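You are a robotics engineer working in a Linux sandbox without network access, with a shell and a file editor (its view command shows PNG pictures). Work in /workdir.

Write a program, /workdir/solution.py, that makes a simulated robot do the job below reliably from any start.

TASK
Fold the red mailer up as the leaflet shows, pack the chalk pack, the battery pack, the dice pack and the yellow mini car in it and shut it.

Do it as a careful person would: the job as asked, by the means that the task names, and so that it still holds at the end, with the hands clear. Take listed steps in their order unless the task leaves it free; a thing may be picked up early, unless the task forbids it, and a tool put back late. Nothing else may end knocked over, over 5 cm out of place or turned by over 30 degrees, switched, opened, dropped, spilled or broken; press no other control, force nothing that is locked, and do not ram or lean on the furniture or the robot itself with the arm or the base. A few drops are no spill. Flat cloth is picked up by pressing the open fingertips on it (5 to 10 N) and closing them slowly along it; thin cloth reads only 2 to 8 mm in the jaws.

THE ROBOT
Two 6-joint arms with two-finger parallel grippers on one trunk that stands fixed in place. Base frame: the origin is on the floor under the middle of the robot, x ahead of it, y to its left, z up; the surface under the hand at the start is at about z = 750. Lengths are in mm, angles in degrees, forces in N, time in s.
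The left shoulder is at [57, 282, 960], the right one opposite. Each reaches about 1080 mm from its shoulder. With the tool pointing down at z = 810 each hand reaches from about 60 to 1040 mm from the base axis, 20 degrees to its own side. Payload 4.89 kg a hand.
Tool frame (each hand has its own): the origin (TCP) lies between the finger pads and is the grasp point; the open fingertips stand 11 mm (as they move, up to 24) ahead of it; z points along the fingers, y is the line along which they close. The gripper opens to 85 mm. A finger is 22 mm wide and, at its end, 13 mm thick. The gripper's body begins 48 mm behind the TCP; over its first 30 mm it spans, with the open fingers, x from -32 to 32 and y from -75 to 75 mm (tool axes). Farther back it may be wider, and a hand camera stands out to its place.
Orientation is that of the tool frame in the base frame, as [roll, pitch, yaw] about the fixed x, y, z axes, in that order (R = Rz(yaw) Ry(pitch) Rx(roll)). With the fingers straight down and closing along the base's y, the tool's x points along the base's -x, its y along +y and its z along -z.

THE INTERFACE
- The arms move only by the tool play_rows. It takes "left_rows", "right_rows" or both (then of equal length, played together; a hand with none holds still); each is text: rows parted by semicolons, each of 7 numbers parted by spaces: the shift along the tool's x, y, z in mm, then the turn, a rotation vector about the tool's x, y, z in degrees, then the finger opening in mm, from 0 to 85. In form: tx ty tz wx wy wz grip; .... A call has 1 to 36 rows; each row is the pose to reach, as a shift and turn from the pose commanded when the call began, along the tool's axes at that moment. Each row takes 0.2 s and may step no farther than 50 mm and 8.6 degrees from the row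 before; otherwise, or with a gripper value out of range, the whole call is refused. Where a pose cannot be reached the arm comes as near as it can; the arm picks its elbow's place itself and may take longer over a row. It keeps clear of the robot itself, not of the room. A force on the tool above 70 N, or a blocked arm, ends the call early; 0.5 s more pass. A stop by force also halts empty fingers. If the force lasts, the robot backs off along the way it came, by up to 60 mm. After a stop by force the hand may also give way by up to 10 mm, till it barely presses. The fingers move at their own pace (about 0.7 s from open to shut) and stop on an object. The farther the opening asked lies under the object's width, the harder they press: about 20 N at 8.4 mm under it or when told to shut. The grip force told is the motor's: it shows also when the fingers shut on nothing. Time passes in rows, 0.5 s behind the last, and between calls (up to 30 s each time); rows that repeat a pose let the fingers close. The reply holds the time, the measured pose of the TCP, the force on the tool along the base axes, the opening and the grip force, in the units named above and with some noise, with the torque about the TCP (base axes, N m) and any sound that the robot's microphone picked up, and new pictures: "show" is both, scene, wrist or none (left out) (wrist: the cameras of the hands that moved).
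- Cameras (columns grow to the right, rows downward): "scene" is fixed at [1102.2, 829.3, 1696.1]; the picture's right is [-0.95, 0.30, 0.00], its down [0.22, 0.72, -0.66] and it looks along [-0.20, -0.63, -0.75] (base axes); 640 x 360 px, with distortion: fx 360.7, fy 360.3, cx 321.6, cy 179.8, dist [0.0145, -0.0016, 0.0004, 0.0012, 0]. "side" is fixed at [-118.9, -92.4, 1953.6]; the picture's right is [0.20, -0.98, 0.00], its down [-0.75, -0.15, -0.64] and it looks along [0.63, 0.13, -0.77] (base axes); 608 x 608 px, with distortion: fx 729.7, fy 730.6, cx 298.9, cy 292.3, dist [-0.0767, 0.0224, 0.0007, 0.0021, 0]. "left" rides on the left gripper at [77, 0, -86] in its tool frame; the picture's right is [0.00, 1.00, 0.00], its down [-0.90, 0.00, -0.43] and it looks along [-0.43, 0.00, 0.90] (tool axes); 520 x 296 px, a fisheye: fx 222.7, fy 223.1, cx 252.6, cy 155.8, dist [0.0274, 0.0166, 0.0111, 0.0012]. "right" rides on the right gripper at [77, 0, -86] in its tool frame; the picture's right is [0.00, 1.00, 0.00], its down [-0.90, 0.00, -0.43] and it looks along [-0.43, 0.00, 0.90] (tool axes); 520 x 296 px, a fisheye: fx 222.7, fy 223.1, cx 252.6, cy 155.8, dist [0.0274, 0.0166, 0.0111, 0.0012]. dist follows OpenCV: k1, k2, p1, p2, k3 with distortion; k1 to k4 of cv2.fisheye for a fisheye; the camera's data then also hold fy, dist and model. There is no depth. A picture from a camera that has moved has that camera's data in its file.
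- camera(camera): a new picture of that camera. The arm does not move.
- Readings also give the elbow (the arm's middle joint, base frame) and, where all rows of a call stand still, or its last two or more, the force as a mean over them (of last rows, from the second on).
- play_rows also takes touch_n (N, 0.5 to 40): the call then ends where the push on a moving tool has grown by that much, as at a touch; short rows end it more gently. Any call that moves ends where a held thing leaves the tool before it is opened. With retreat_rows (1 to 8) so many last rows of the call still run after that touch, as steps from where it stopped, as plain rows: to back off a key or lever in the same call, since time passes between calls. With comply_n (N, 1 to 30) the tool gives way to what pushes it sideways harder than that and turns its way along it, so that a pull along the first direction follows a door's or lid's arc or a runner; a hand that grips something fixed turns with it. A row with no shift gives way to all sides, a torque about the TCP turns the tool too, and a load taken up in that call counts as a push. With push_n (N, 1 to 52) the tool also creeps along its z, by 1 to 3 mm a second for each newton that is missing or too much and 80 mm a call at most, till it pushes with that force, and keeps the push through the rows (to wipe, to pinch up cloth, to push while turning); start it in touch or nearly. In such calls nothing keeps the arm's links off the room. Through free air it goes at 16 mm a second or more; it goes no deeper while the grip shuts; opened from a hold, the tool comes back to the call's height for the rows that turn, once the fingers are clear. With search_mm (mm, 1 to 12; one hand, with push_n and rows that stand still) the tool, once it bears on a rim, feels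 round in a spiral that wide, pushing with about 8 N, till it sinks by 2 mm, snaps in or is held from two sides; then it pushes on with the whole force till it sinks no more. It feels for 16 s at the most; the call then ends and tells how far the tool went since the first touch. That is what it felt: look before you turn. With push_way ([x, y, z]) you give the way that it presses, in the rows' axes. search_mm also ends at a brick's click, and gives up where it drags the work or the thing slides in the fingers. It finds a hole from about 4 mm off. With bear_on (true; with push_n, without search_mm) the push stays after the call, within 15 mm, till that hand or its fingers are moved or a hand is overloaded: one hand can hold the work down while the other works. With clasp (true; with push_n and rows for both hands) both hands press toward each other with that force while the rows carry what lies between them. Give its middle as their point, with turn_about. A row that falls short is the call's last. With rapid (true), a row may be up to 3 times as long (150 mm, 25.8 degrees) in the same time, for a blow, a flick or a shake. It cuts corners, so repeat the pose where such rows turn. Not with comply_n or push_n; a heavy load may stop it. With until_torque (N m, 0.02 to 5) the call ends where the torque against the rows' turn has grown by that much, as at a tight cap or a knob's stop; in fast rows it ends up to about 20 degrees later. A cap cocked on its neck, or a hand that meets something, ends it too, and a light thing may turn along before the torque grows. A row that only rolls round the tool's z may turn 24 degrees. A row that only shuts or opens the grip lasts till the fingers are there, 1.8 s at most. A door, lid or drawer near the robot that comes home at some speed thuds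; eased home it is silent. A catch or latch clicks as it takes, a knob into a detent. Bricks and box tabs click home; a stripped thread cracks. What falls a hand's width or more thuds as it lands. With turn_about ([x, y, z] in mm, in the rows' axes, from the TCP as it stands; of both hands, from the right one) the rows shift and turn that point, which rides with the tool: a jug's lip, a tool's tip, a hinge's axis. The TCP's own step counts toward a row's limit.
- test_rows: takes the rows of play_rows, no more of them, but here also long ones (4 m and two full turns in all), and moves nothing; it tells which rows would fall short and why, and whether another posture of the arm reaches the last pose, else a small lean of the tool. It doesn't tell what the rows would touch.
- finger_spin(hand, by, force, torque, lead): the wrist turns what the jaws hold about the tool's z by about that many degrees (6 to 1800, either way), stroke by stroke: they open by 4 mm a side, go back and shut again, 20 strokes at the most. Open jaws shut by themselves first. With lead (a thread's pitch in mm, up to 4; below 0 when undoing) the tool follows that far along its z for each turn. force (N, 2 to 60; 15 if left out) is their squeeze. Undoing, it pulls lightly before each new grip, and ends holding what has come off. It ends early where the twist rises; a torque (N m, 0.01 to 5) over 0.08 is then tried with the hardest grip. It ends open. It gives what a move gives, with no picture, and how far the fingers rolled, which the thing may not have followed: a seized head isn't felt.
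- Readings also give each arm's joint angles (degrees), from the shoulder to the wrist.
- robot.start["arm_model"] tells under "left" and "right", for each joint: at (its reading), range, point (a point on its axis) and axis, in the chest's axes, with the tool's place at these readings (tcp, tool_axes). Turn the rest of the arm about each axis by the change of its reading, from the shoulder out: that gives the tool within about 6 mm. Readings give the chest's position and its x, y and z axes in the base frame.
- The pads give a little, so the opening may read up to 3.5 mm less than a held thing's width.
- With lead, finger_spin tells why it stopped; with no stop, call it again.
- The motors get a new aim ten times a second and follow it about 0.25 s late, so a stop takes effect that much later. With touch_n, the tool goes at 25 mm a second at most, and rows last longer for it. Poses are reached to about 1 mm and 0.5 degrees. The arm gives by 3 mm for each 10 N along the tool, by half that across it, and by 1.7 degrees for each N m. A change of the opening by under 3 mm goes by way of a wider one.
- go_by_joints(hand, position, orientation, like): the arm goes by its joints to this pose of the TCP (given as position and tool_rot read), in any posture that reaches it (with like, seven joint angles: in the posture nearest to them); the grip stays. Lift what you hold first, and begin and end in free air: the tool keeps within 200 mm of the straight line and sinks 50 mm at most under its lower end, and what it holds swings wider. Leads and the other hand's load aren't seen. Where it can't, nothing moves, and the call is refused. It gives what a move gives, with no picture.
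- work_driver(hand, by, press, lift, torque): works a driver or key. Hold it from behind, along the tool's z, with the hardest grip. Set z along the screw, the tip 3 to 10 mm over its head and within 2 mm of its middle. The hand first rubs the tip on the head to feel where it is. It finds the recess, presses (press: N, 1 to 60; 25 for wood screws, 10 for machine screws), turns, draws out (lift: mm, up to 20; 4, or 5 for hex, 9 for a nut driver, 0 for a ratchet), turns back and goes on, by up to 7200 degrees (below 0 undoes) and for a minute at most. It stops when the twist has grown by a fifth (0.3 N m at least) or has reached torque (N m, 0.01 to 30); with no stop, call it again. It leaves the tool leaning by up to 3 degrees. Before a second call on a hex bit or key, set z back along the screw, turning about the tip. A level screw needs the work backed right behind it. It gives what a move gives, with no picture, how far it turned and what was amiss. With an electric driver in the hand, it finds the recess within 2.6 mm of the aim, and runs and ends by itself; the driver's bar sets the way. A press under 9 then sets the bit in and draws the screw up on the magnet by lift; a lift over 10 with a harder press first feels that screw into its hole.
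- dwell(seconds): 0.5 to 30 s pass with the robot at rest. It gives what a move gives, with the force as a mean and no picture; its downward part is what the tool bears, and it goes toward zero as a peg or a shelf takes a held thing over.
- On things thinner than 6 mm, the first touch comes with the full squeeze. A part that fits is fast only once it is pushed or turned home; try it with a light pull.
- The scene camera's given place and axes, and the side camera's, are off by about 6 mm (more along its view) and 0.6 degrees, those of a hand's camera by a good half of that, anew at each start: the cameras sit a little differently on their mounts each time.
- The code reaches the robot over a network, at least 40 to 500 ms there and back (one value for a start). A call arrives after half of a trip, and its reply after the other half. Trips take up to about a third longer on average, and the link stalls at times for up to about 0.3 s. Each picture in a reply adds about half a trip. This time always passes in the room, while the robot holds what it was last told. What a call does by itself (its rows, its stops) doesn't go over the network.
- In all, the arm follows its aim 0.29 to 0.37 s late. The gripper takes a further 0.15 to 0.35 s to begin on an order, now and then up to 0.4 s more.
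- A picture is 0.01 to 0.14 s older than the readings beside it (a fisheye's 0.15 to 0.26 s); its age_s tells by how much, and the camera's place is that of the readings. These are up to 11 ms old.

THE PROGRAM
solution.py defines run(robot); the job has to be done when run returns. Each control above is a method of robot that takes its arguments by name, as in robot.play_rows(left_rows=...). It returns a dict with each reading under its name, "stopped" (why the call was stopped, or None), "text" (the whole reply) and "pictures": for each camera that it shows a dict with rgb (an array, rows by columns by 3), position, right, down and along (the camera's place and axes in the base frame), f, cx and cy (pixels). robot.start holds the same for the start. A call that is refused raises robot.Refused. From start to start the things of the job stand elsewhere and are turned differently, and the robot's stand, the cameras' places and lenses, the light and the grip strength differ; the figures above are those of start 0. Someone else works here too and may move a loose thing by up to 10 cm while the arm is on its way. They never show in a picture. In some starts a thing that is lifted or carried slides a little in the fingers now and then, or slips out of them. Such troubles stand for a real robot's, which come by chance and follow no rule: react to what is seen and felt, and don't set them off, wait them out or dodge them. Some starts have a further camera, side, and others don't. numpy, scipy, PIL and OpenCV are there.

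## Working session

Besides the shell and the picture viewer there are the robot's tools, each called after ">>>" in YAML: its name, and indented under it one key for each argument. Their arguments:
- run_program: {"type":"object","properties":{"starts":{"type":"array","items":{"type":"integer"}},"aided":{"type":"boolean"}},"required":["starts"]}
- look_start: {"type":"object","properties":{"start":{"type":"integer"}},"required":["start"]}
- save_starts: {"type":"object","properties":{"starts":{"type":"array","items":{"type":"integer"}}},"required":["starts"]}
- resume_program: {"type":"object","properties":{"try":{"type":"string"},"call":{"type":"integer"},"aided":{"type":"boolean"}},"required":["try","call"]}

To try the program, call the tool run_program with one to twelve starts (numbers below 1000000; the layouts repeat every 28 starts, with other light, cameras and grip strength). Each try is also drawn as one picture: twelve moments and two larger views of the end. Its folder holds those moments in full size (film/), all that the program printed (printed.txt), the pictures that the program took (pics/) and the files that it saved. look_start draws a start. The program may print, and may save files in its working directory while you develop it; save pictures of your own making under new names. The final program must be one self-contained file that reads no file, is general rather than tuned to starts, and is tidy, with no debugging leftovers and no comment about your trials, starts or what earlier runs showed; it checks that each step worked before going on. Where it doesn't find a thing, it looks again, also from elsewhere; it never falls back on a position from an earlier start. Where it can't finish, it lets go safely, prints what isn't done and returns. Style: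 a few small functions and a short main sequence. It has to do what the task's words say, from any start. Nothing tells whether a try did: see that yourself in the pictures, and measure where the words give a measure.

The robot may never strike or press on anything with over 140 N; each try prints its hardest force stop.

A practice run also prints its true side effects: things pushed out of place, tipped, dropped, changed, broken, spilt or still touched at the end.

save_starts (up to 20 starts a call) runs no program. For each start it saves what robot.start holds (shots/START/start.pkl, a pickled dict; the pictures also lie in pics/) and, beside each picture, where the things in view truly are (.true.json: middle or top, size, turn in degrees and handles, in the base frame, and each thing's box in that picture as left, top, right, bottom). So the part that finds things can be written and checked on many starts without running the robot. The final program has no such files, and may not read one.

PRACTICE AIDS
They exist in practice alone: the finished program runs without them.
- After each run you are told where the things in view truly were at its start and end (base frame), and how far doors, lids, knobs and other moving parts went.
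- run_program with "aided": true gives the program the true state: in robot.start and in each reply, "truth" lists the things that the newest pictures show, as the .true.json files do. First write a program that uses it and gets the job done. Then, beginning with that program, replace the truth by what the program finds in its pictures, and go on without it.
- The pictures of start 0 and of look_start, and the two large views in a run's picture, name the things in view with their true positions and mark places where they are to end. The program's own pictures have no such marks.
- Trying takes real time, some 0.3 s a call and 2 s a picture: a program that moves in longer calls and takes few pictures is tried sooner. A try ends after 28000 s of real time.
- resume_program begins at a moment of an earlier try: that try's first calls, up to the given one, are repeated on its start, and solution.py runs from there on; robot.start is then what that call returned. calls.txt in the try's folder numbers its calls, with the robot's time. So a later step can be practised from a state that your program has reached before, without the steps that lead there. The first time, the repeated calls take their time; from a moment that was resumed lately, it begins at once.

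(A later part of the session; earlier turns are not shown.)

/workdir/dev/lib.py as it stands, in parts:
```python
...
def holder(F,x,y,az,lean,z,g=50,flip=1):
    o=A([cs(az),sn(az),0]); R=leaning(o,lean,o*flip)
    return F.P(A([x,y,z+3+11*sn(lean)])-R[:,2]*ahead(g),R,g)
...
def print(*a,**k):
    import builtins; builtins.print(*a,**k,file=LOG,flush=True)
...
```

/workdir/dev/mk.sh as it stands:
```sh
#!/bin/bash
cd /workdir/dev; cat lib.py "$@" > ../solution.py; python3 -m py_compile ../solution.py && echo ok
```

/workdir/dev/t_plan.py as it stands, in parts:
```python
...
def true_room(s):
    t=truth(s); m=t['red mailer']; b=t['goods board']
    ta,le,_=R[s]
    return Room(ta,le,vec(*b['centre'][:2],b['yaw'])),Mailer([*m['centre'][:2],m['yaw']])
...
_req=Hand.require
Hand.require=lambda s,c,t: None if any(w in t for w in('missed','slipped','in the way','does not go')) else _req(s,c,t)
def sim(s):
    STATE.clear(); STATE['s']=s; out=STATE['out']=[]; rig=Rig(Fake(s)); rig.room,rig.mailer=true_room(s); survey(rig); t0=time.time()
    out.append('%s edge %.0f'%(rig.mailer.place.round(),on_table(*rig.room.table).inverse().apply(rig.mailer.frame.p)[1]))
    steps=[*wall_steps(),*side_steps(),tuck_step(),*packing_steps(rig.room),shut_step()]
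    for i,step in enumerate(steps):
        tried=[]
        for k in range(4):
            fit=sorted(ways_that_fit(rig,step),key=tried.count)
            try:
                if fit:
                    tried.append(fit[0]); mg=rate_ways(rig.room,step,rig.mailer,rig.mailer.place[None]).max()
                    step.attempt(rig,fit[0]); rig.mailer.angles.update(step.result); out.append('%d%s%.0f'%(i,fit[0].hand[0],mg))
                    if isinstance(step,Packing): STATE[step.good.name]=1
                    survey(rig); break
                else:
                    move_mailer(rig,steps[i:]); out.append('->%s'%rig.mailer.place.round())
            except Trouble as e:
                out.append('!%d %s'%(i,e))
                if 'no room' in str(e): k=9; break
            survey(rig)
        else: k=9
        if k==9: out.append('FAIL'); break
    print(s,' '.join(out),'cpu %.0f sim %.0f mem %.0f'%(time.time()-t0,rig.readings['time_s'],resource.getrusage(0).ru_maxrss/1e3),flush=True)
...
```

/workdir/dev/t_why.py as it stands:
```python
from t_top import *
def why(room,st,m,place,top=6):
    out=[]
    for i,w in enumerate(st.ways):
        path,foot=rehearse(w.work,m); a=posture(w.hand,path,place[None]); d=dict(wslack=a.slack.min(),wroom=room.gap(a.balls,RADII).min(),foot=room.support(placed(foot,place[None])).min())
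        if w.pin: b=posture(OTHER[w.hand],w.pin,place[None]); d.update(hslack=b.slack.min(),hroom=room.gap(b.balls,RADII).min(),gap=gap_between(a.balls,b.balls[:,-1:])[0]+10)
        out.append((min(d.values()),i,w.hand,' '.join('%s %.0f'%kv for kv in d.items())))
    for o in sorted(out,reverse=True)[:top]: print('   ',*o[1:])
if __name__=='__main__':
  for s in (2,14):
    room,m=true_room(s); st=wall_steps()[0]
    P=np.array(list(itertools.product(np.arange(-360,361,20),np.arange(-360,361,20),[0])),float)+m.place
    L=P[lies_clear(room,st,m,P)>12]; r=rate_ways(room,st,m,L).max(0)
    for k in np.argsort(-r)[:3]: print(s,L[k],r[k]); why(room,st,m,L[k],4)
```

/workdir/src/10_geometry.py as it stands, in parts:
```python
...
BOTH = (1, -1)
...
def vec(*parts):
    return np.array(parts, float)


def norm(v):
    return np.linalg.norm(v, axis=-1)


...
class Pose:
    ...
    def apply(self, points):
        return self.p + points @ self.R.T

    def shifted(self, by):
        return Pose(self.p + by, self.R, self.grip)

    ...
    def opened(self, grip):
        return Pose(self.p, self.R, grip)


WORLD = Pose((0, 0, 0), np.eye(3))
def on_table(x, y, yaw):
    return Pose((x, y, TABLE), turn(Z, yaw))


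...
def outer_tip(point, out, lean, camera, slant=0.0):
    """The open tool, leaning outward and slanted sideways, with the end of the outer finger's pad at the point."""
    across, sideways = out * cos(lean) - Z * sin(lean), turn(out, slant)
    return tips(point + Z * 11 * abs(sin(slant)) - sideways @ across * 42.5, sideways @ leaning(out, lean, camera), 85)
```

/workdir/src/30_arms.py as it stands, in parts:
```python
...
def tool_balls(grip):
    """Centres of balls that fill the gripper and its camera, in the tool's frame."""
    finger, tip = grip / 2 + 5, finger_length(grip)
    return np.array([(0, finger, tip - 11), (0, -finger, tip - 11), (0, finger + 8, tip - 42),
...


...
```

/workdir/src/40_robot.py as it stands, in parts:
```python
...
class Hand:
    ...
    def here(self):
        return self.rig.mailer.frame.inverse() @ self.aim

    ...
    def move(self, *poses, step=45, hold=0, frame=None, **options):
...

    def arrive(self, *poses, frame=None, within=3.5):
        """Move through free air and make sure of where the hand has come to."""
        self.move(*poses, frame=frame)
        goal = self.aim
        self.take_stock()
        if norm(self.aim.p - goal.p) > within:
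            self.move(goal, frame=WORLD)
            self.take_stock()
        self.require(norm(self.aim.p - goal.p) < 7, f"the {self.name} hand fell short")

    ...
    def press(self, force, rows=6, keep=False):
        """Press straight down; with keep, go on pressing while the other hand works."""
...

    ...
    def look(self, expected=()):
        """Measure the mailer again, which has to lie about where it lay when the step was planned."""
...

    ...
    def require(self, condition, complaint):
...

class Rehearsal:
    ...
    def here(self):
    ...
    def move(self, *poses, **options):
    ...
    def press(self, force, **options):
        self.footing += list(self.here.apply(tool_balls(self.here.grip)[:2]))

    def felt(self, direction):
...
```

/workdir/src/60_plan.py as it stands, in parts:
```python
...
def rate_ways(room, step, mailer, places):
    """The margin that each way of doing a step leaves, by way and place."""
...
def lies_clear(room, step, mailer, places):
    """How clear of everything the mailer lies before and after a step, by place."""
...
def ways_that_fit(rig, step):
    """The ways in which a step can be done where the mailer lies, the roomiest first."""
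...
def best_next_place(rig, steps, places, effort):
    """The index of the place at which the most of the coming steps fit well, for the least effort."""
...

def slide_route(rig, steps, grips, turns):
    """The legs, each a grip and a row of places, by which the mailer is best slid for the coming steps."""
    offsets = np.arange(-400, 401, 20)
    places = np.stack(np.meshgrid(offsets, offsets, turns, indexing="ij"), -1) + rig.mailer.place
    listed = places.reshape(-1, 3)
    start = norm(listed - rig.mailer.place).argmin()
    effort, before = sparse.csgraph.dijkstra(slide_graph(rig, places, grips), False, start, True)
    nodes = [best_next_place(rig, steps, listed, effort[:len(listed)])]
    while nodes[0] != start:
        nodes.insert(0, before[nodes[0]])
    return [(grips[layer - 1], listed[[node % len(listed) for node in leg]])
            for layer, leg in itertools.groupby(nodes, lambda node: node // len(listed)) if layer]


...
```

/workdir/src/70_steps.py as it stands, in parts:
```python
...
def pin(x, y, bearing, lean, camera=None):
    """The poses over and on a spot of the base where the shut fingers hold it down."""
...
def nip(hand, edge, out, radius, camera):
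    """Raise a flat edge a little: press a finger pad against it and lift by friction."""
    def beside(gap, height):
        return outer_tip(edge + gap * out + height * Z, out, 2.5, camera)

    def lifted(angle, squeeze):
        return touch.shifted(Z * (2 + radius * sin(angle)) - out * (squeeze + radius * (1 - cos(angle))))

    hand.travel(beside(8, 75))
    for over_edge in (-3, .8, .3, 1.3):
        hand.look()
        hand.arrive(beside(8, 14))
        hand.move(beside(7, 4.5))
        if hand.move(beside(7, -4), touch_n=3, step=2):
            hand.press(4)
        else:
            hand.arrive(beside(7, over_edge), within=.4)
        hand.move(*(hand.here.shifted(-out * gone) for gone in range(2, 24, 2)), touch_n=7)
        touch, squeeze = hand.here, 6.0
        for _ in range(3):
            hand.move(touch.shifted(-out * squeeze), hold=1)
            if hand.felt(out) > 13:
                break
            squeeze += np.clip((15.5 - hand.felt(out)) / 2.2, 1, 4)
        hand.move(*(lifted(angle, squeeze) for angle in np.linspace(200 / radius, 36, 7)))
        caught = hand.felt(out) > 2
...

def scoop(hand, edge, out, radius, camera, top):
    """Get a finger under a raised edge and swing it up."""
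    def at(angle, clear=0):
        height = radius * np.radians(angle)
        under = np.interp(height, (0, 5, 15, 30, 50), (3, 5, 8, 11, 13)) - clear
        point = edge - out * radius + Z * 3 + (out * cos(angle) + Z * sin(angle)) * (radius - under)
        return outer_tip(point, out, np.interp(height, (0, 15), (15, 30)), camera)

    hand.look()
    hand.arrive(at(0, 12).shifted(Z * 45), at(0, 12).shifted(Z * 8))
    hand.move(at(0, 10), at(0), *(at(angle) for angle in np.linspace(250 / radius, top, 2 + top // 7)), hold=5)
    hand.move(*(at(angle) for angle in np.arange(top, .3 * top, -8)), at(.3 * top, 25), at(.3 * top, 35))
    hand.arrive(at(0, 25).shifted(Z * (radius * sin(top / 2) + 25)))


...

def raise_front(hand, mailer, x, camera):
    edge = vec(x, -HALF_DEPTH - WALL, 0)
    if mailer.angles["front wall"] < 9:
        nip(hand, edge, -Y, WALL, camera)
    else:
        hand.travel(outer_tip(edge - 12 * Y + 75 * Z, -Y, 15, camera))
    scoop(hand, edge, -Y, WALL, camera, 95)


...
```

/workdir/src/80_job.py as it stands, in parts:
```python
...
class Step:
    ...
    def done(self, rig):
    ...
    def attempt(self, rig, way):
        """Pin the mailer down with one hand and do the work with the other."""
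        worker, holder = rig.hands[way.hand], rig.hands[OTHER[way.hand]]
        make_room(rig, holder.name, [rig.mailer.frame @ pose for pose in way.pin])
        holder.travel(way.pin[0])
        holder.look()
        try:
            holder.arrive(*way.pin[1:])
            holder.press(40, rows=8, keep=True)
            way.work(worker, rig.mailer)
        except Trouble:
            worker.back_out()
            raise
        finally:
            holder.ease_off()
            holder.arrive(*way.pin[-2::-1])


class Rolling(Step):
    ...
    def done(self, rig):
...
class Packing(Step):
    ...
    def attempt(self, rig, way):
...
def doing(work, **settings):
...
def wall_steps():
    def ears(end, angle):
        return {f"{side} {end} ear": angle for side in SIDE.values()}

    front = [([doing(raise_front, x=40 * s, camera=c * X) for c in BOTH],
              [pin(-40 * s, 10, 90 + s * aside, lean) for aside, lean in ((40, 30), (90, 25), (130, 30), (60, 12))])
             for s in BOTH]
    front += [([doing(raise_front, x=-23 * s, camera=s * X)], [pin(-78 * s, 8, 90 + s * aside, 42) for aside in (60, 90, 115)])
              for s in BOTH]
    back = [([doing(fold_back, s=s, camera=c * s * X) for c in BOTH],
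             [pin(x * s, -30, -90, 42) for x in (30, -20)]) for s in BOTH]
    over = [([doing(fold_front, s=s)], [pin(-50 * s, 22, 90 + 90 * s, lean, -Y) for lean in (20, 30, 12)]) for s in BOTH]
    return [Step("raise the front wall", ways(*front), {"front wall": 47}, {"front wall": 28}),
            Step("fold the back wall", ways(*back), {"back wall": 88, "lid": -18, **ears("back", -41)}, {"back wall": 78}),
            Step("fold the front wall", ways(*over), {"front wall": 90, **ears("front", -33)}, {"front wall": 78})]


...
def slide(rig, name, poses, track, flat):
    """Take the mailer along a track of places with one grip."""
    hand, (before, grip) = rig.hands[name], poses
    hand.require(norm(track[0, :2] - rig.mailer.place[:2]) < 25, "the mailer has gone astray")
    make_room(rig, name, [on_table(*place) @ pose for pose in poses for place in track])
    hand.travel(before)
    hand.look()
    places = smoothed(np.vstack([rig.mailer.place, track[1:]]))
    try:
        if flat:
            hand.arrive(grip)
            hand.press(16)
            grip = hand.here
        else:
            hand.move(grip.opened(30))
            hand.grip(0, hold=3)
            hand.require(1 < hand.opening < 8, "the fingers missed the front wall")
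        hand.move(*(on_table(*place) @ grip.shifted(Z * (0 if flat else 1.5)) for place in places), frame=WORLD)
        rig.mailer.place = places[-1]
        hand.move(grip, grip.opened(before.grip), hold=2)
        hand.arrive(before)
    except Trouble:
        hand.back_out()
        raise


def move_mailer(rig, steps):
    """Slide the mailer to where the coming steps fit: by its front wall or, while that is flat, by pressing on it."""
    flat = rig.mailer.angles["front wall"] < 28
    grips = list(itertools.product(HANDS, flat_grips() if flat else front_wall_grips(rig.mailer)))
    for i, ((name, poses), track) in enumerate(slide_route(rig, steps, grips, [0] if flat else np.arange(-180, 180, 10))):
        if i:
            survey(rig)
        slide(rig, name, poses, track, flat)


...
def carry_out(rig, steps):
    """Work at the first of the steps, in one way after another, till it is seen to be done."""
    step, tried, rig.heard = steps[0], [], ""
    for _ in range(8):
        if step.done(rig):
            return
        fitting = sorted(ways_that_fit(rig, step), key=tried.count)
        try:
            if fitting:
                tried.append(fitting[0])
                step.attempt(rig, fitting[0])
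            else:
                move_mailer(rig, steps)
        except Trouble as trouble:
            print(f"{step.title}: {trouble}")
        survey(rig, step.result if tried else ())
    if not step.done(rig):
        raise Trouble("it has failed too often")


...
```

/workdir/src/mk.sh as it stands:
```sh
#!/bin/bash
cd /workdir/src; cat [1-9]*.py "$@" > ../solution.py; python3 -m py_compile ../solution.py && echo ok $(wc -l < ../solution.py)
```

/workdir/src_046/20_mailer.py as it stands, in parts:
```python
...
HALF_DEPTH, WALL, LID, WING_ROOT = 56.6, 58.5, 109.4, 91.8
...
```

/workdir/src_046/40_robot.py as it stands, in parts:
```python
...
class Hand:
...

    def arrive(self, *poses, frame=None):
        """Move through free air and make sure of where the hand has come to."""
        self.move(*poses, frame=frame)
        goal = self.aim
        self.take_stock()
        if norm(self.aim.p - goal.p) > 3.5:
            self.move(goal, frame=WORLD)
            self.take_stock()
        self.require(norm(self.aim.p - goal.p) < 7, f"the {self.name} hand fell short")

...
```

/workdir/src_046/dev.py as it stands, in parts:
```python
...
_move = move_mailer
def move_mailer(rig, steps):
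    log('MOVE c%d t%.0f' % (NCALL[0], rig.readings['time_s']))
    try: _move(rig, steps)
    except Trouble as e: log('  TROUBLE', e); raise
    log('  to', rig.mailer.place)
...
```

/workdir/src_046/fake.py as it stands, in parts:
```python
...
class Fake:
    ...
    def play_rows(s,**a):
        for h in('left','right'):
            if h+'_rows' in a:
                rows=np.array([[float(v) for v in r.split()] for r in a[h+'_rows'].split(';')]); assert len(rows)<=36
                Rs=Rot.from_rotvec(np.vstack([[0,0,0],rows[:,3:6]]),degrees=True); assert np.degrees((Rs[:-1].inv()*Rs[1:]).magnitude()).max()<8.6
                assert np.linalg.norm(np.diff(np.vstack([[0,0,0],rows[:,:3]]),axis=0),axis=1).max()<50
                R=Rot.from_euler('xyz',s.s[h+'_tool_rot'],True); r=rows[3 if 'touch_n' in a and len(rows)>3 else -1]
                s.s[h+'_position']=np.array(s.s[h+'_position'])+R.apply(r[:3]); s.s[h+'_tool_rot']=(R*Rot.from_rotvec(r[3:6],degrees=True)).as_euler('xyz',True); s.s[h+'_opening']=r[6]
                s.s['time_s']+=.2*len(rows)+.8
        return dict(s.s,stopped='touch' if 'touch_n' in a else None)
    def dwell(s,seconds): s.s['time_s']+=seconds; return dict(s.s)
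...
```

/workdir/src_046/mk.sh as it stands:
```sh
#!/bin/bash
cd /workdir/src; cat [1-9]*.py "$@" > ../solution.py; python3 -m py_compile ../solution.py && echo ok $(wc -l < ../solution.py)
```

```bash
cd /workdir/src; cat > /workdir/dev/ed.py <<'E'
def sub(f,a,b):
    f='/workdir/src/'+f; s=open(f).read(); assert s.count(a)==1,(f,a,s.count(a)); open(f,'w').write(s.replace(a,b))
E
cd ../dev; python3 - <<'E'
from ed import sub
sub('70_steps.py','''    def beside(gap, height):
        return outer_tip(edge + gap * out + height * Z, out, 2.5, camera)
''','''    def beside(gap, height, lean=2.5):
        return outer_tip(edge + gap * out + height * Z, out, lean, camera)
''')
sub('70_steps.py','''    for over_edge in (-3, .8, .3, 1.3):
        hand.look()
        hand.arrive(beside(8, 14))
        hand.move(beside(7, 4.5))
        if hand.move(beside(7, -4), touch_n=3, step=2):
            hand.press(4)
        else:
            hand.arrive(beside(7, over_edge), within=.4)
''','''    for gap, lean in ((7, 2.5), (5, 1.3), (6, 2.5), (4, 1)):
        hand.look()
        hand.arrive(beside(8, 14, lean))
        hand.move(beside(gap, 4.5, lean))
        hand.press(4)
''')
sub('40_robot.py','''    def arrive(self, *poses, frame=None, within=3.5):''','''    def arrive(self, *poses, frame=None):''')
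sub('40_robot.py','''        if norm(self.aim.p - goal.p) > within:''','''        if norm(self.aim.p - goal.p) > 3.5:''')
sub('40_robot.py','''        self.footing += list(self.here.apply(tool_balls(self.here.grip)[:2]))
''','''        """Note the fingers that need the table under them.  Before the front wall the other finger will do."""
        self.footing += [tip for tip in self.here.apply(tool_balls(self.here.grip)[:2]) if tip[1] > -HALF_DEPTH]
''')
sub('70_steps.py','def scoop(hand, edge, out, radius, camera, top):','def scoop(hand, edge, out, radius, camera, top, slant=0):')
sub('70_steps.py','np.interp(height, (0, 15), (15, 30)), camera)','np.interp(height, (0, 15), (15, 30)), camera, slant)')
sub('70_steps.py','def raise_front(hand, mailer, x, camera):','def raise_front(hand, mailer, x, camera, slant):')
sub('70_steps.py','''-Y, 15, camera))
    scoop(hand, edge, -Y, WALL, camera, 95)''','''-Y, 15, camera, slant))
    scoop(hand, edge, -Y, WALL, camera, 95, slant)''')
sub('80_job.py','''    front = [([doing(raise_front, x=40 * s, camera=c * X) for c in BOTH],''','''    front = [([doing(raise_front, x=40 * s, camera=c * X, slant=slant * s) for slant in (0, -25) for c in BOTH],''')
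sub('80_job.py','''x=-23 * s, camera=s * X)]''','''x=-23 * s, camera=s * X, slant=0)]''')
E
cat > /tmp/w.py <<'E'
import sys; sys.path.insert(0,'/workdir/dev')
from t_why import *
print(outer_tip(vec(40,-115,0),-Y,15,X,-25).R[:,2])
for s in (2,11,14):
    room,m=true_room(s); st=wall_steps()[0]
    P=np.array(list(itertools.product(np.arange(-60,261,20),np.arange(-160,161,20),[0])),float)+m.place
    ok=lies_clear(room,st,m,P)>12; r=np.where(ok,rate_ways(room,st,m,P).max(0),-99)
    print(s,m.place); print(r.reshape(17,17)[::-1,::-1].round().astype(int)); k=r.argmax(); print(P[k]); why(room,st,m,P[k],3)
E
OMP_NUM_THREADS=1 python3 /tmp/w.py
```

```text
[-0.4  0.3 -0.9]
2 [325. 569. -87.]
[[-99 -99 -99 -99 -99 -99 -99 -99 -99 -99 -99 -99 -99 -99 -99 -99 -99]
 [-99 -99 -99 -99 -99 -99 -99 -99 -99 -99 -99 -99 -99 -99 -99 -99 -99]
 [-99 -99 -99 -99 -99 -99 -99 -99 -99 -99 -99 -99 -99 -99 -99 -99 -99]
 [-99 -99 -99 -99 -99 -99 -99 -99 -99 -99 -99 -99 -99 -99 -99 -99 -99]
 [-99 -99 -99 -99 -99 -99 -99 -99 -99 -99 -99 -99 -99 -99 -99 -99 -99]
 [-99 -99 -99 -99 -99 -99 -99 -99 -99 -99 -99 -99 -99 -99 -99 -99 -99]
 [-99 -99 -99 -99 -99 -99 -99 -99 -99 -99 -99 -99 -99 -99 -99 -99 -99]
 [-99 -99 -99 -99 -99 -99 -99 -13   5 -99 -99 -99 -99 -99 -99 -99 -99]
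 [-99 -99 -99 -99 -99 -99 -99  -7   1   7 -99 -99 -99 -99 -99 -99 -99]
 [-99 -99 -99 -99 -99 -99 -99   0  -3   9   2 -99 -99 -99 -99 -99 -99]
 [-99 -99 -99 -99 -99 -99 -99 -14   4  -1  -8  -2 -99 -99 -99 -99 -99]
 [-99 -99 -99 -99 -99 -99 -99  -7  -3 -11 -15 -12 -99 -99 -99 -99 -99]
 [-99 -99 -99 -99 -99 -99 -99  -4 -12 -21 -10  -7  -7 -99 -99 -99 -99]
 [-99 -99 -99 -99 -99 -99 -99 -12 -21 -25 -25 -25 -25 -25 -99 -99 -99]
 [-99 -99 -99 -99 -99 -99 -99 -99 -99 -99 -99 -99 -99 -99 -99 -99 -99]
 [-99 -99 -99 -99 -99 -99 -99 -99 -99 -99 -99 -99 -99 -99 -99 -99 -99]
 [-99 -99 -99 -99 -99 -99 -99 -99 -99 -99 -99 -99 -99 -99 -99 -99 -99]]
[405. 549. -87.]
    50 left wslack 9 wroom 19 foot 171 hslack 15 hroom 88 gap 9
    60 left wslack -17 wroom 19 foot 171 hslack 38 hroom 76 gap 22
    58 left wslack -17 wroom 19 foot 171 hslack 15 hroom 88 gap 63
11 [354. 506. -97.]
[[-99 -99 -99 -99 -99 -99 -99 -99 -99 -99 -99 -99 -99 -99 -99 -99 -99]
 [-99 -99 -99 -99 -99 -99 -99 -99 -99 -99 -99 -99 -99 -99 -99 -99 -99]
 [-99 -99 -99 -99 -99 -99 -99 -99 -99 -99 -99 -99 -99 -99 -99 -99 -99]
 [-99 -99 -99 -99 -99 -99 -99 -99 -99 -99 -99 -99 -99 -99 -99 -99 -99]
 [-99 -99 -99 -99 -99 -99 -99 -99 -99 -99 -99 -99 -99 -99 -99 -99 -99]
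 [-99 -99 -99 -99 -99 -99 -99 -99  34 -99 -99 -99 -99 -99 -99 -99 -99]
 [-99 -99 -99 -99 -99 -99 -99 -99  35 -99 -99 -99 -99 -99 -99 -99 -99]
 [-99 -99 -99 -99 -14  -6  13  19  24 -99 -99 -99 -99 -99 -99 -99 -99]
 [-99 -99 -99 -99 -18   0   8   9   9 -99 -99 -99 -99 -99 -99 -99 -99]
 [-99 -99 -99 -20 -12  -2   9   9   9 -99 -99 -99 -99 -99 -99 -99 -99]
 [-99 -99 -99 -25  -5   6   9   9   9 -99 -99 -99 -99 -99 -99 -99 -99]
 [-99 -99 -99 -19  -5   9   9   5  -2 -99 -99 -99 -99 -99 -99 -99 -99]
 [-99 -99 -99 -14   2   9   2  -6  -5 -99 -99 -99 -99 -99 -99 -99 -99]
 [-99 -99 -99  -9   8   1  -8 -16  -7 -99 -99 -99 -99 -99 -99 -99 -99]
 [-99 -99 -24  -5  -2  -8 -17 -23 -21 -99 -99 -99 -99 -99 -99 -99 -99]
 [-99 -99 -99 -99 -99 -99 -99 -99 -99 -99 -99 -99 -99 -99 -99 -99 -99]
 [-99 -99 -99 -99 -99 -99 -99 -99 -99 -99 -99 -99 -99 -99 -99 -99 -99]]
[494. 506. -97.]
    60 left wslack 40 wroom 88 foot 249 hslack 42 hroom 88 gap 35
    58 left wslack 40 wroom 88 foot 249 hslack 26 hroom 75 gap 63
    50 left wslack 46 wroom 88 foot 249 hslack 26 hroom 75 gap 9
14 [340. 437. -83.]
[[-99 -99 -99 -99 -99 -99 -99 -99 -99 -99 -99 -99 -99 -99 -99 -99 -99]
 [-99 -99 -99 -99 -99 -99 -99 -99 -99 -99 -99 -99 -99 -99 -99 -99 -99]
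 [-99 -99 -99 -99 -99 -99 -99 -99 -99 -99 -99 -99 -99 -99 -99 -99 -99]
 [-99 -99 -99 -99 -99 -99 -99 -99 -99 -99 -99 -99 -99 -99 -99 -99 -99]
 [-99 -99 -99 -99 -99 -99 -99 -99 -99 -99 -99 -99 -99 -99 -99 -99 -99]
 [-99 -99 -99 -99 -99 -99 -99 -99 -99 -99 -99 -99 -99 -99 -99 -99 -99]
 [-99 -99 -99 -99 -99 -99 -99 -99 -99 -99 -99 -99 -99 -99 -99 -99 -99]
 [-99 -99 -99 -99 -99 -99 -99 -99 -99 -99 -99 -99 -99 -99 -99 -99 -99]
 [-99 -99 -99 -99 -99 -99 -99 -99 -99 -99 -99 -99 -99 -99 -99 -99 -99]
 [-99 -99 -99 -99 -99 -99 -99 -99 -99 -99 -99 -99 -99 -99 -99 -99 -99]
 [-99 -99 -99 -99 -11 -99 -99 -99 -99 -99 -99 -99 -99 -99 -99 -99 -99]
 [-99 -99 -99 -99 -99 -99 -99 -99 -99 -99 -99 -99 -99 -99 -99 -99 -99]
 [-99 -99 -99 -99 -99 -99 -99 -99 -99 -99 -99 -99 -99 -99 -99 -99 -99]
 [-99 -99 -99 -99  -7  -7  -7 -99 -99 -99 -99 -99 -99 -99 -99 -99 -99]
 [-99 -99 -99 -99 -99 -99 -99 -99 -99 -99 -99 -99 -99 -99 -99 -99 -99]
 [-99 -99 -99 -99 -99 -99 -99 -99 -99 -99 -99 -99 -99 -99 -99 -99 -99]
 [-99 -99 -99 -99 -99 -99 -99 -99 -99 -99 -99 -99 -99 -99 -99 -99 -99]]
[340. 477. -83.]
    69 right wslack -14 wroom -15 foot 105 hslack 43 hroom 48 gap -41
    67 right wslack -14 wroom -15 foot 105 hslack 59 hroom 69 gap -43
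    65 right wslack -14 wroom -15 foot 105 hslack 4 hroom 78 gap -45
```

```bash
cd /workdir/dev; python3 - <<'E'
from ed import sub
sub('80_job.py','''            holder.arrive(*way.pin[1:])
''','''            holder.require(not holder.move(*way.pin[1:], touch_n=15), "something is in the way of the holding hand")
            holder.arrive(way.pin[-1])
''')
sub('80_job.py','''        if flat:
            hand.arrive(grip)
            hand.press(16)
            grip = hand.here
        else:
            hand.move(grip.opened(30))
            hand.grip(0, hold=3)
            hand.require(1 < hand.opening < 8, "the fingers missed the front wall")
        hand.move(*(on_table(*place) @ grip.shifted(Z * (0 if flat else 1.5)) for place in places), frame=WORLD)
        rig.mailer.place = places[-1]
        hand.move(grip, grip.opened(before.grip), hold=2)
        hand.arrive(before)
''','''        if flat:
            hand.arrive(grip)
            hand.press(9)
            hand.move(*(on_table(*place) @ hand.here for place in places), frame=WORLD, push_n=9)
            rig.mailer.place = places[-1]
        else:
            hand.move(grip.opened(30))
            hand.grip(0, hold=3)
            hand.require(1 < hand.opening < 8, "the fingers missed the front wall")
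            hand.move(*(on_table(*place) @ grip.shifted(Z * 1.5) for place in places), frame=WORLD)
            rig.mailer.place = places[-1]
            hand.move(grip, grip.opened(before.grip), hold=2)
        hand.arrive(before)
''')
sub('80_job.py','def move_mailer(rig, steps):','def move_mailer(rig, steps, at_least):')
sub('80_job.py','''    for i, ((name, poses), track) in enumerate(slide_route(rig, steps, grips, [0] if flat else np.arange(-180, 180, 10))):
''','''    turns = [0] if flat else np.arange(-180, 180, 10)
    for i, ((name, poses), track) in enumerate(slide_route(rig, steps, grips, turns, at_least)):
''')
sub('80_job.py','''    step, tried, rig.heard = steps[0], [], ""
    for _ in range(8):
        if step.done(rig):
            return
        fitting = sorted(ways_that_fit(rig, step), key=tried.count)
        try:
            if fitting:
                tried.append(fitting[0])
                step.attempt(rig, fitting[0])
            else:
                move_mailer(rig, steps)
''','''    step, tried, rig.heard = steps[0], [], ""
    for round_ in range(12):
        if step.done(rig):
            return
        fitting = sorted(ways_that_fit(rig, step), key=tried.count)
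        try:
            if fitting and round_ % 4 < 3:
                tried.append(fitting[0])
                step.attempt(rig, fitting[0])
            else:
                move_mailer(rig, steps, 50 if fitting else 1)
''')
sub('60_plan.py','def slide_route(rig, steps, grips, turns):','def slide_route(rig, steps, grips, turns, at_least):')
sub('60_plan.py','''    nodes = [best_next_place(rig, steps, listed, effort[:len(listed)])]
''','''    too_near = norm((listed - rig.mailer.place) * (1, 1, 2.5)) < at_least
    nodes = [best_next_place(rig, steps, listed, np.where(too_near, np.inf, effort[:len(listed)]))]
''')
sub('dev.py','''def move_mailer(rig, steps):''','''def move_mailer(rig, steps, at_least):''')
sub('dev.py','_move(rig, steps)','_move(rig, steps, at_least)')
s=open('t_plan.py').read()
s=s.replace("for k in range(4):","for k in range(8):").replace("if fit:\n","if fit and k%4<3:\n").replace("move_mailer(rig,steps[i:])","move_mailer(rig,steps[i:],50 if fit else 1)").replace("'in the way',","'in the way','in the way of the h',")
open('t_plan.py','w').write(s)
E
sed -i "s/r=rows\[3 if 'touch_n' in a and len(rows)>3 else -1\]/touch=a.get('touch_n',99)<10; r=rows[3 if touch and len(rows)>3 else -1]/; s/stopped='touch' if 'touch_n' in a else None/stopped='touch' if touch else None/" ../src/fake.py
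export OMP_NUM_THREADS=1; (python3 t_plan.py 0 1 3 4 5 6 7 8 9 10 11 12 13 > /tmp/p1.txt 2>&1 &) ; timeout 570 python3 t_plan.py 15 16 17 18 19 20 21 22 23 24 25 26 27 > /tmp/p2.txt 2>&1; cat /tmp/p1.txt /tmp/p2.txt
```

```text
0 [ 789.  228. -135.] edge 100 0l40 ->[ 749.  208. -145.] 1r36 2l32 ->[829. 128. -95.] 3r24 4l40 5l40 6r33 ->[709.  88.  55.] 7l31 8r34 9r37 10l34 11l40 12l40 13l40 14r36 cpu 39 sim 896 mem 150
1 [ 664.  185. -135.] edge 89 0l40 1r35 2l40 3r24 ->[ 544.   25. -115.] 4l40 5l36 6r32 7r34 8l34 9r37 10r40 11r38 12r38 13r34 14l40 cpu 17 sim 751 mem 150
3 [756.  66. -38.] edge 235 0r32 ->[ 716.  166. -138.] 1r40 2l40 ->[ 756.  226. -108.] 3r21 4l34 5l14 6r26 7r24 ->[636. 126.  52.] 8r34 9l37 10r40 11r40 12r40 13r40 14r40 cpu 33 sim 855 mem 151
4 [ 695.  305. -160.] edge 126 0l40 1r26 ->[ 755.  305. -100.] 2l38 3r14 4l20 5l20 ->[715. 145.  60.] 6l40 7l28 8r34 9l23 10r40 11l40 12l40 13l40 14l35 cpu 32 sim 859 mem 154
5 [ 695.  159. -129.] edge 126 0l40 1r15 2l40 ->[ 755.  219. -109.] 3r26 4l30 5l25 6r40 7r28 ->[655.  99. -69.] 8l34 9l37 10r40 11r40 12r40 13r40 14l40 cpu 29 sim 766 mem 154
6 [ 764.   57. -167.] edge 149 0l40 ->[ 784.  117. -147.] 1r40 2l40 3r40 ->[ 784.   97. -297.] 4r21 5r32 6l33 7l20 8r30 ->[ 704.   37. -297.] 9r37 10r40 11r40 12r40 13r40 14r40 cpu 31 sim 877 mem 159
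7 [ 758.  291. -118.] edge 123 0l40 ->[ 698.  251. -138.] 1r22 2l31 ->[ 758.  291. -108.] 3r18 4l19 5l15 ->[678. 151.  62.] 6l37 7l26 8r34 9l24 10r35 11r40 12l40 13l40 14r13 cpu 29 sim 876 mem 159
8 [ 667.  158. -141.] edge 108 0l40 1r40 2l40 3r26 ->[ 707.  138. -301.] 4r37 5r40 6l40 7l26 8r34 9l27 10r40 11l40 12l40 13l40 14l40 cpu 16 sim 838 mem 159
9 [ 736.  168. -152.] edge 153 0l40 1r40 2l13 3r13 ->[ 716.  188. -292.] 4r22 5r26 6l31 7l16 8r34 9l37 10l21 11l31 12l37 13l40 14l40 cpu 17 sim 859 mem 159
10 [ 785.  123. -152.] edge 121 0l40 1r23 2l40 3r40 ->[ 665.   43. -122.] 4l40 5l38 6r26 7r34 ->[665.  23.  48.] 8r34 9r37 10r40 11r40 12r40 13r40 14r40 cpu 18 sim 827 mem 161
15 [ 757.  290. -166.] edge 138 0l40 ->[ 677.  250. -136.] 1r33 2l35 3r15 ->[ 617.  210. -136.] 4l40 5l40 6r40 7r34 ->[ 457.   70. -126.] 8l34 9l37 10r40 11r40 12r40 13r40 14r40 cpu 39 sim 809 mem 149
16 [ 670.  102. -140.] edge 101 0l40 1r40 2r40 ->[ 770.  162. -110.] 3r17 4l17 5l21 6r40 7r30 ->[650.  22. -60.] 8l34 9l37 10r40 11r40 12r40 13r40 14r40 cpu 26 sim 760 mem 150
17 [ 673.  151. -114.] edge 173 0r40 ->[ 613.  231. -134.] 1r40 2l28 3r32 4l40 5l40 6r40 7r34 ->[ 593.  131. -104.] 8l34 9l37 10r40 11r40 12r40 13r40 14r40 cpu 25 sim 776 mem 150
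18 [ 703.  134. -102.] edge 202 0r40 ->[643. 174. -62.] 1l40 2l40 ->[ 723.  254. -112.] 3r32 4l40 5l39 6r26 7r24 ->[643.  74. -72.] 8l34 9l37 10l40 11l40 12l40 13l40 14r40 cpu 39 sim 832 mem 152
19 [ 685.   70. -166.] edge 172 0l40 1r10 ->[ 705.  130. -116.] 2r40 3r40 4l40 5l40 6r40 7r34 ->[665.  70. -66.] 8l34 9l37 10r40 11r40 12r40 13r40 14l40 cpu 31 sim 756 mem 153
20 [ 729.  109. -137.] edge 91 0l40 1r40 2l40 3r40 ->[ 709.   89. -307.] 4r17 5r40 6l40 7l24 8r34 9r37 10r40 11r40 12r40 13r38 14r38 cpu 15 sim 815 mem 154
21 [ 688.  191. -161.] edge 198 0l40 1r12 ->[ 668.  311. -121.] 2l40 3r32 4l40 5l40 6r26 7r34 ->[ 488.  151. -131.] 8l34 9l37 10r40 11r40 12r40 13r40 14r40 cpu 23 sim 788 mem 154
22 [ 708.   74. -133.] edge 194 0r40 ->[ 628.  154. -133.] 1r40 2l39 3r31 4l40 5l40 6r40 7r34 ->[ 588.   34. -103.] 8l34 9r37 10r40 11r40 12r40 13r40 14r40 cpu 17 sim 768 mem 155
23 [ 760.  352. -149.] edge 137 0l18 + + ->[760.  72. -39.] 1l40 2r40 ->[ 700.   52. -119.] 3r15 4l37 5l37 6r40 ->[700.  72.  61.] 7l32 8r24 9r32 10r34 11r34 12r40 13r40 14r36 cpu 28 sim 911 mem 158
24 [ 736.  209. -154.] edge 120 0l40 1r40 ->[ 736.  229. -114.] 2r40 3r30 4l22 5l21 6r26 7r34 ->[656.  89. -64.] 8l34 9l35 10l40 11l40 12l40 13l40 14l40 cpu 21 sim 780 mem 163
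25 [ 799.  218. -150.] edge 111 0l40 1r13 2l11 3r40 ->[ 679.  118. -120.] 4l40 5l36 6r40 7r34 ->[ 579.  -22. -110.] 8l31 9r37 10r40 11r39 12r40 13r40 14l40 cpu 17 sim 775 mem 163
26 [ 743.  236. -121.] edge 105 0l40 ->[ 703.  216. -141.] 1r29 2l37 3r20 ->[ 643.  176. -131.] 4l40 5l40 6r40 7r34 ->[ 503.   -4. -121.] 8l34 9l36 10r40 11r40 12r40 13r40 14r40 cpu 31 sim 818 mem 163
27 [ 769.  239. -146.] edge 173 0l40 1r11 2l16 ->[ 749.  279. -106.] 3r28 4l40 5l15 6r15 ->[ 609.  159. -106.] 7r31 8l30 9l24 10r40 11r38 12r38 13r34 14r40 cpu 20 sim 777 mem 163
```

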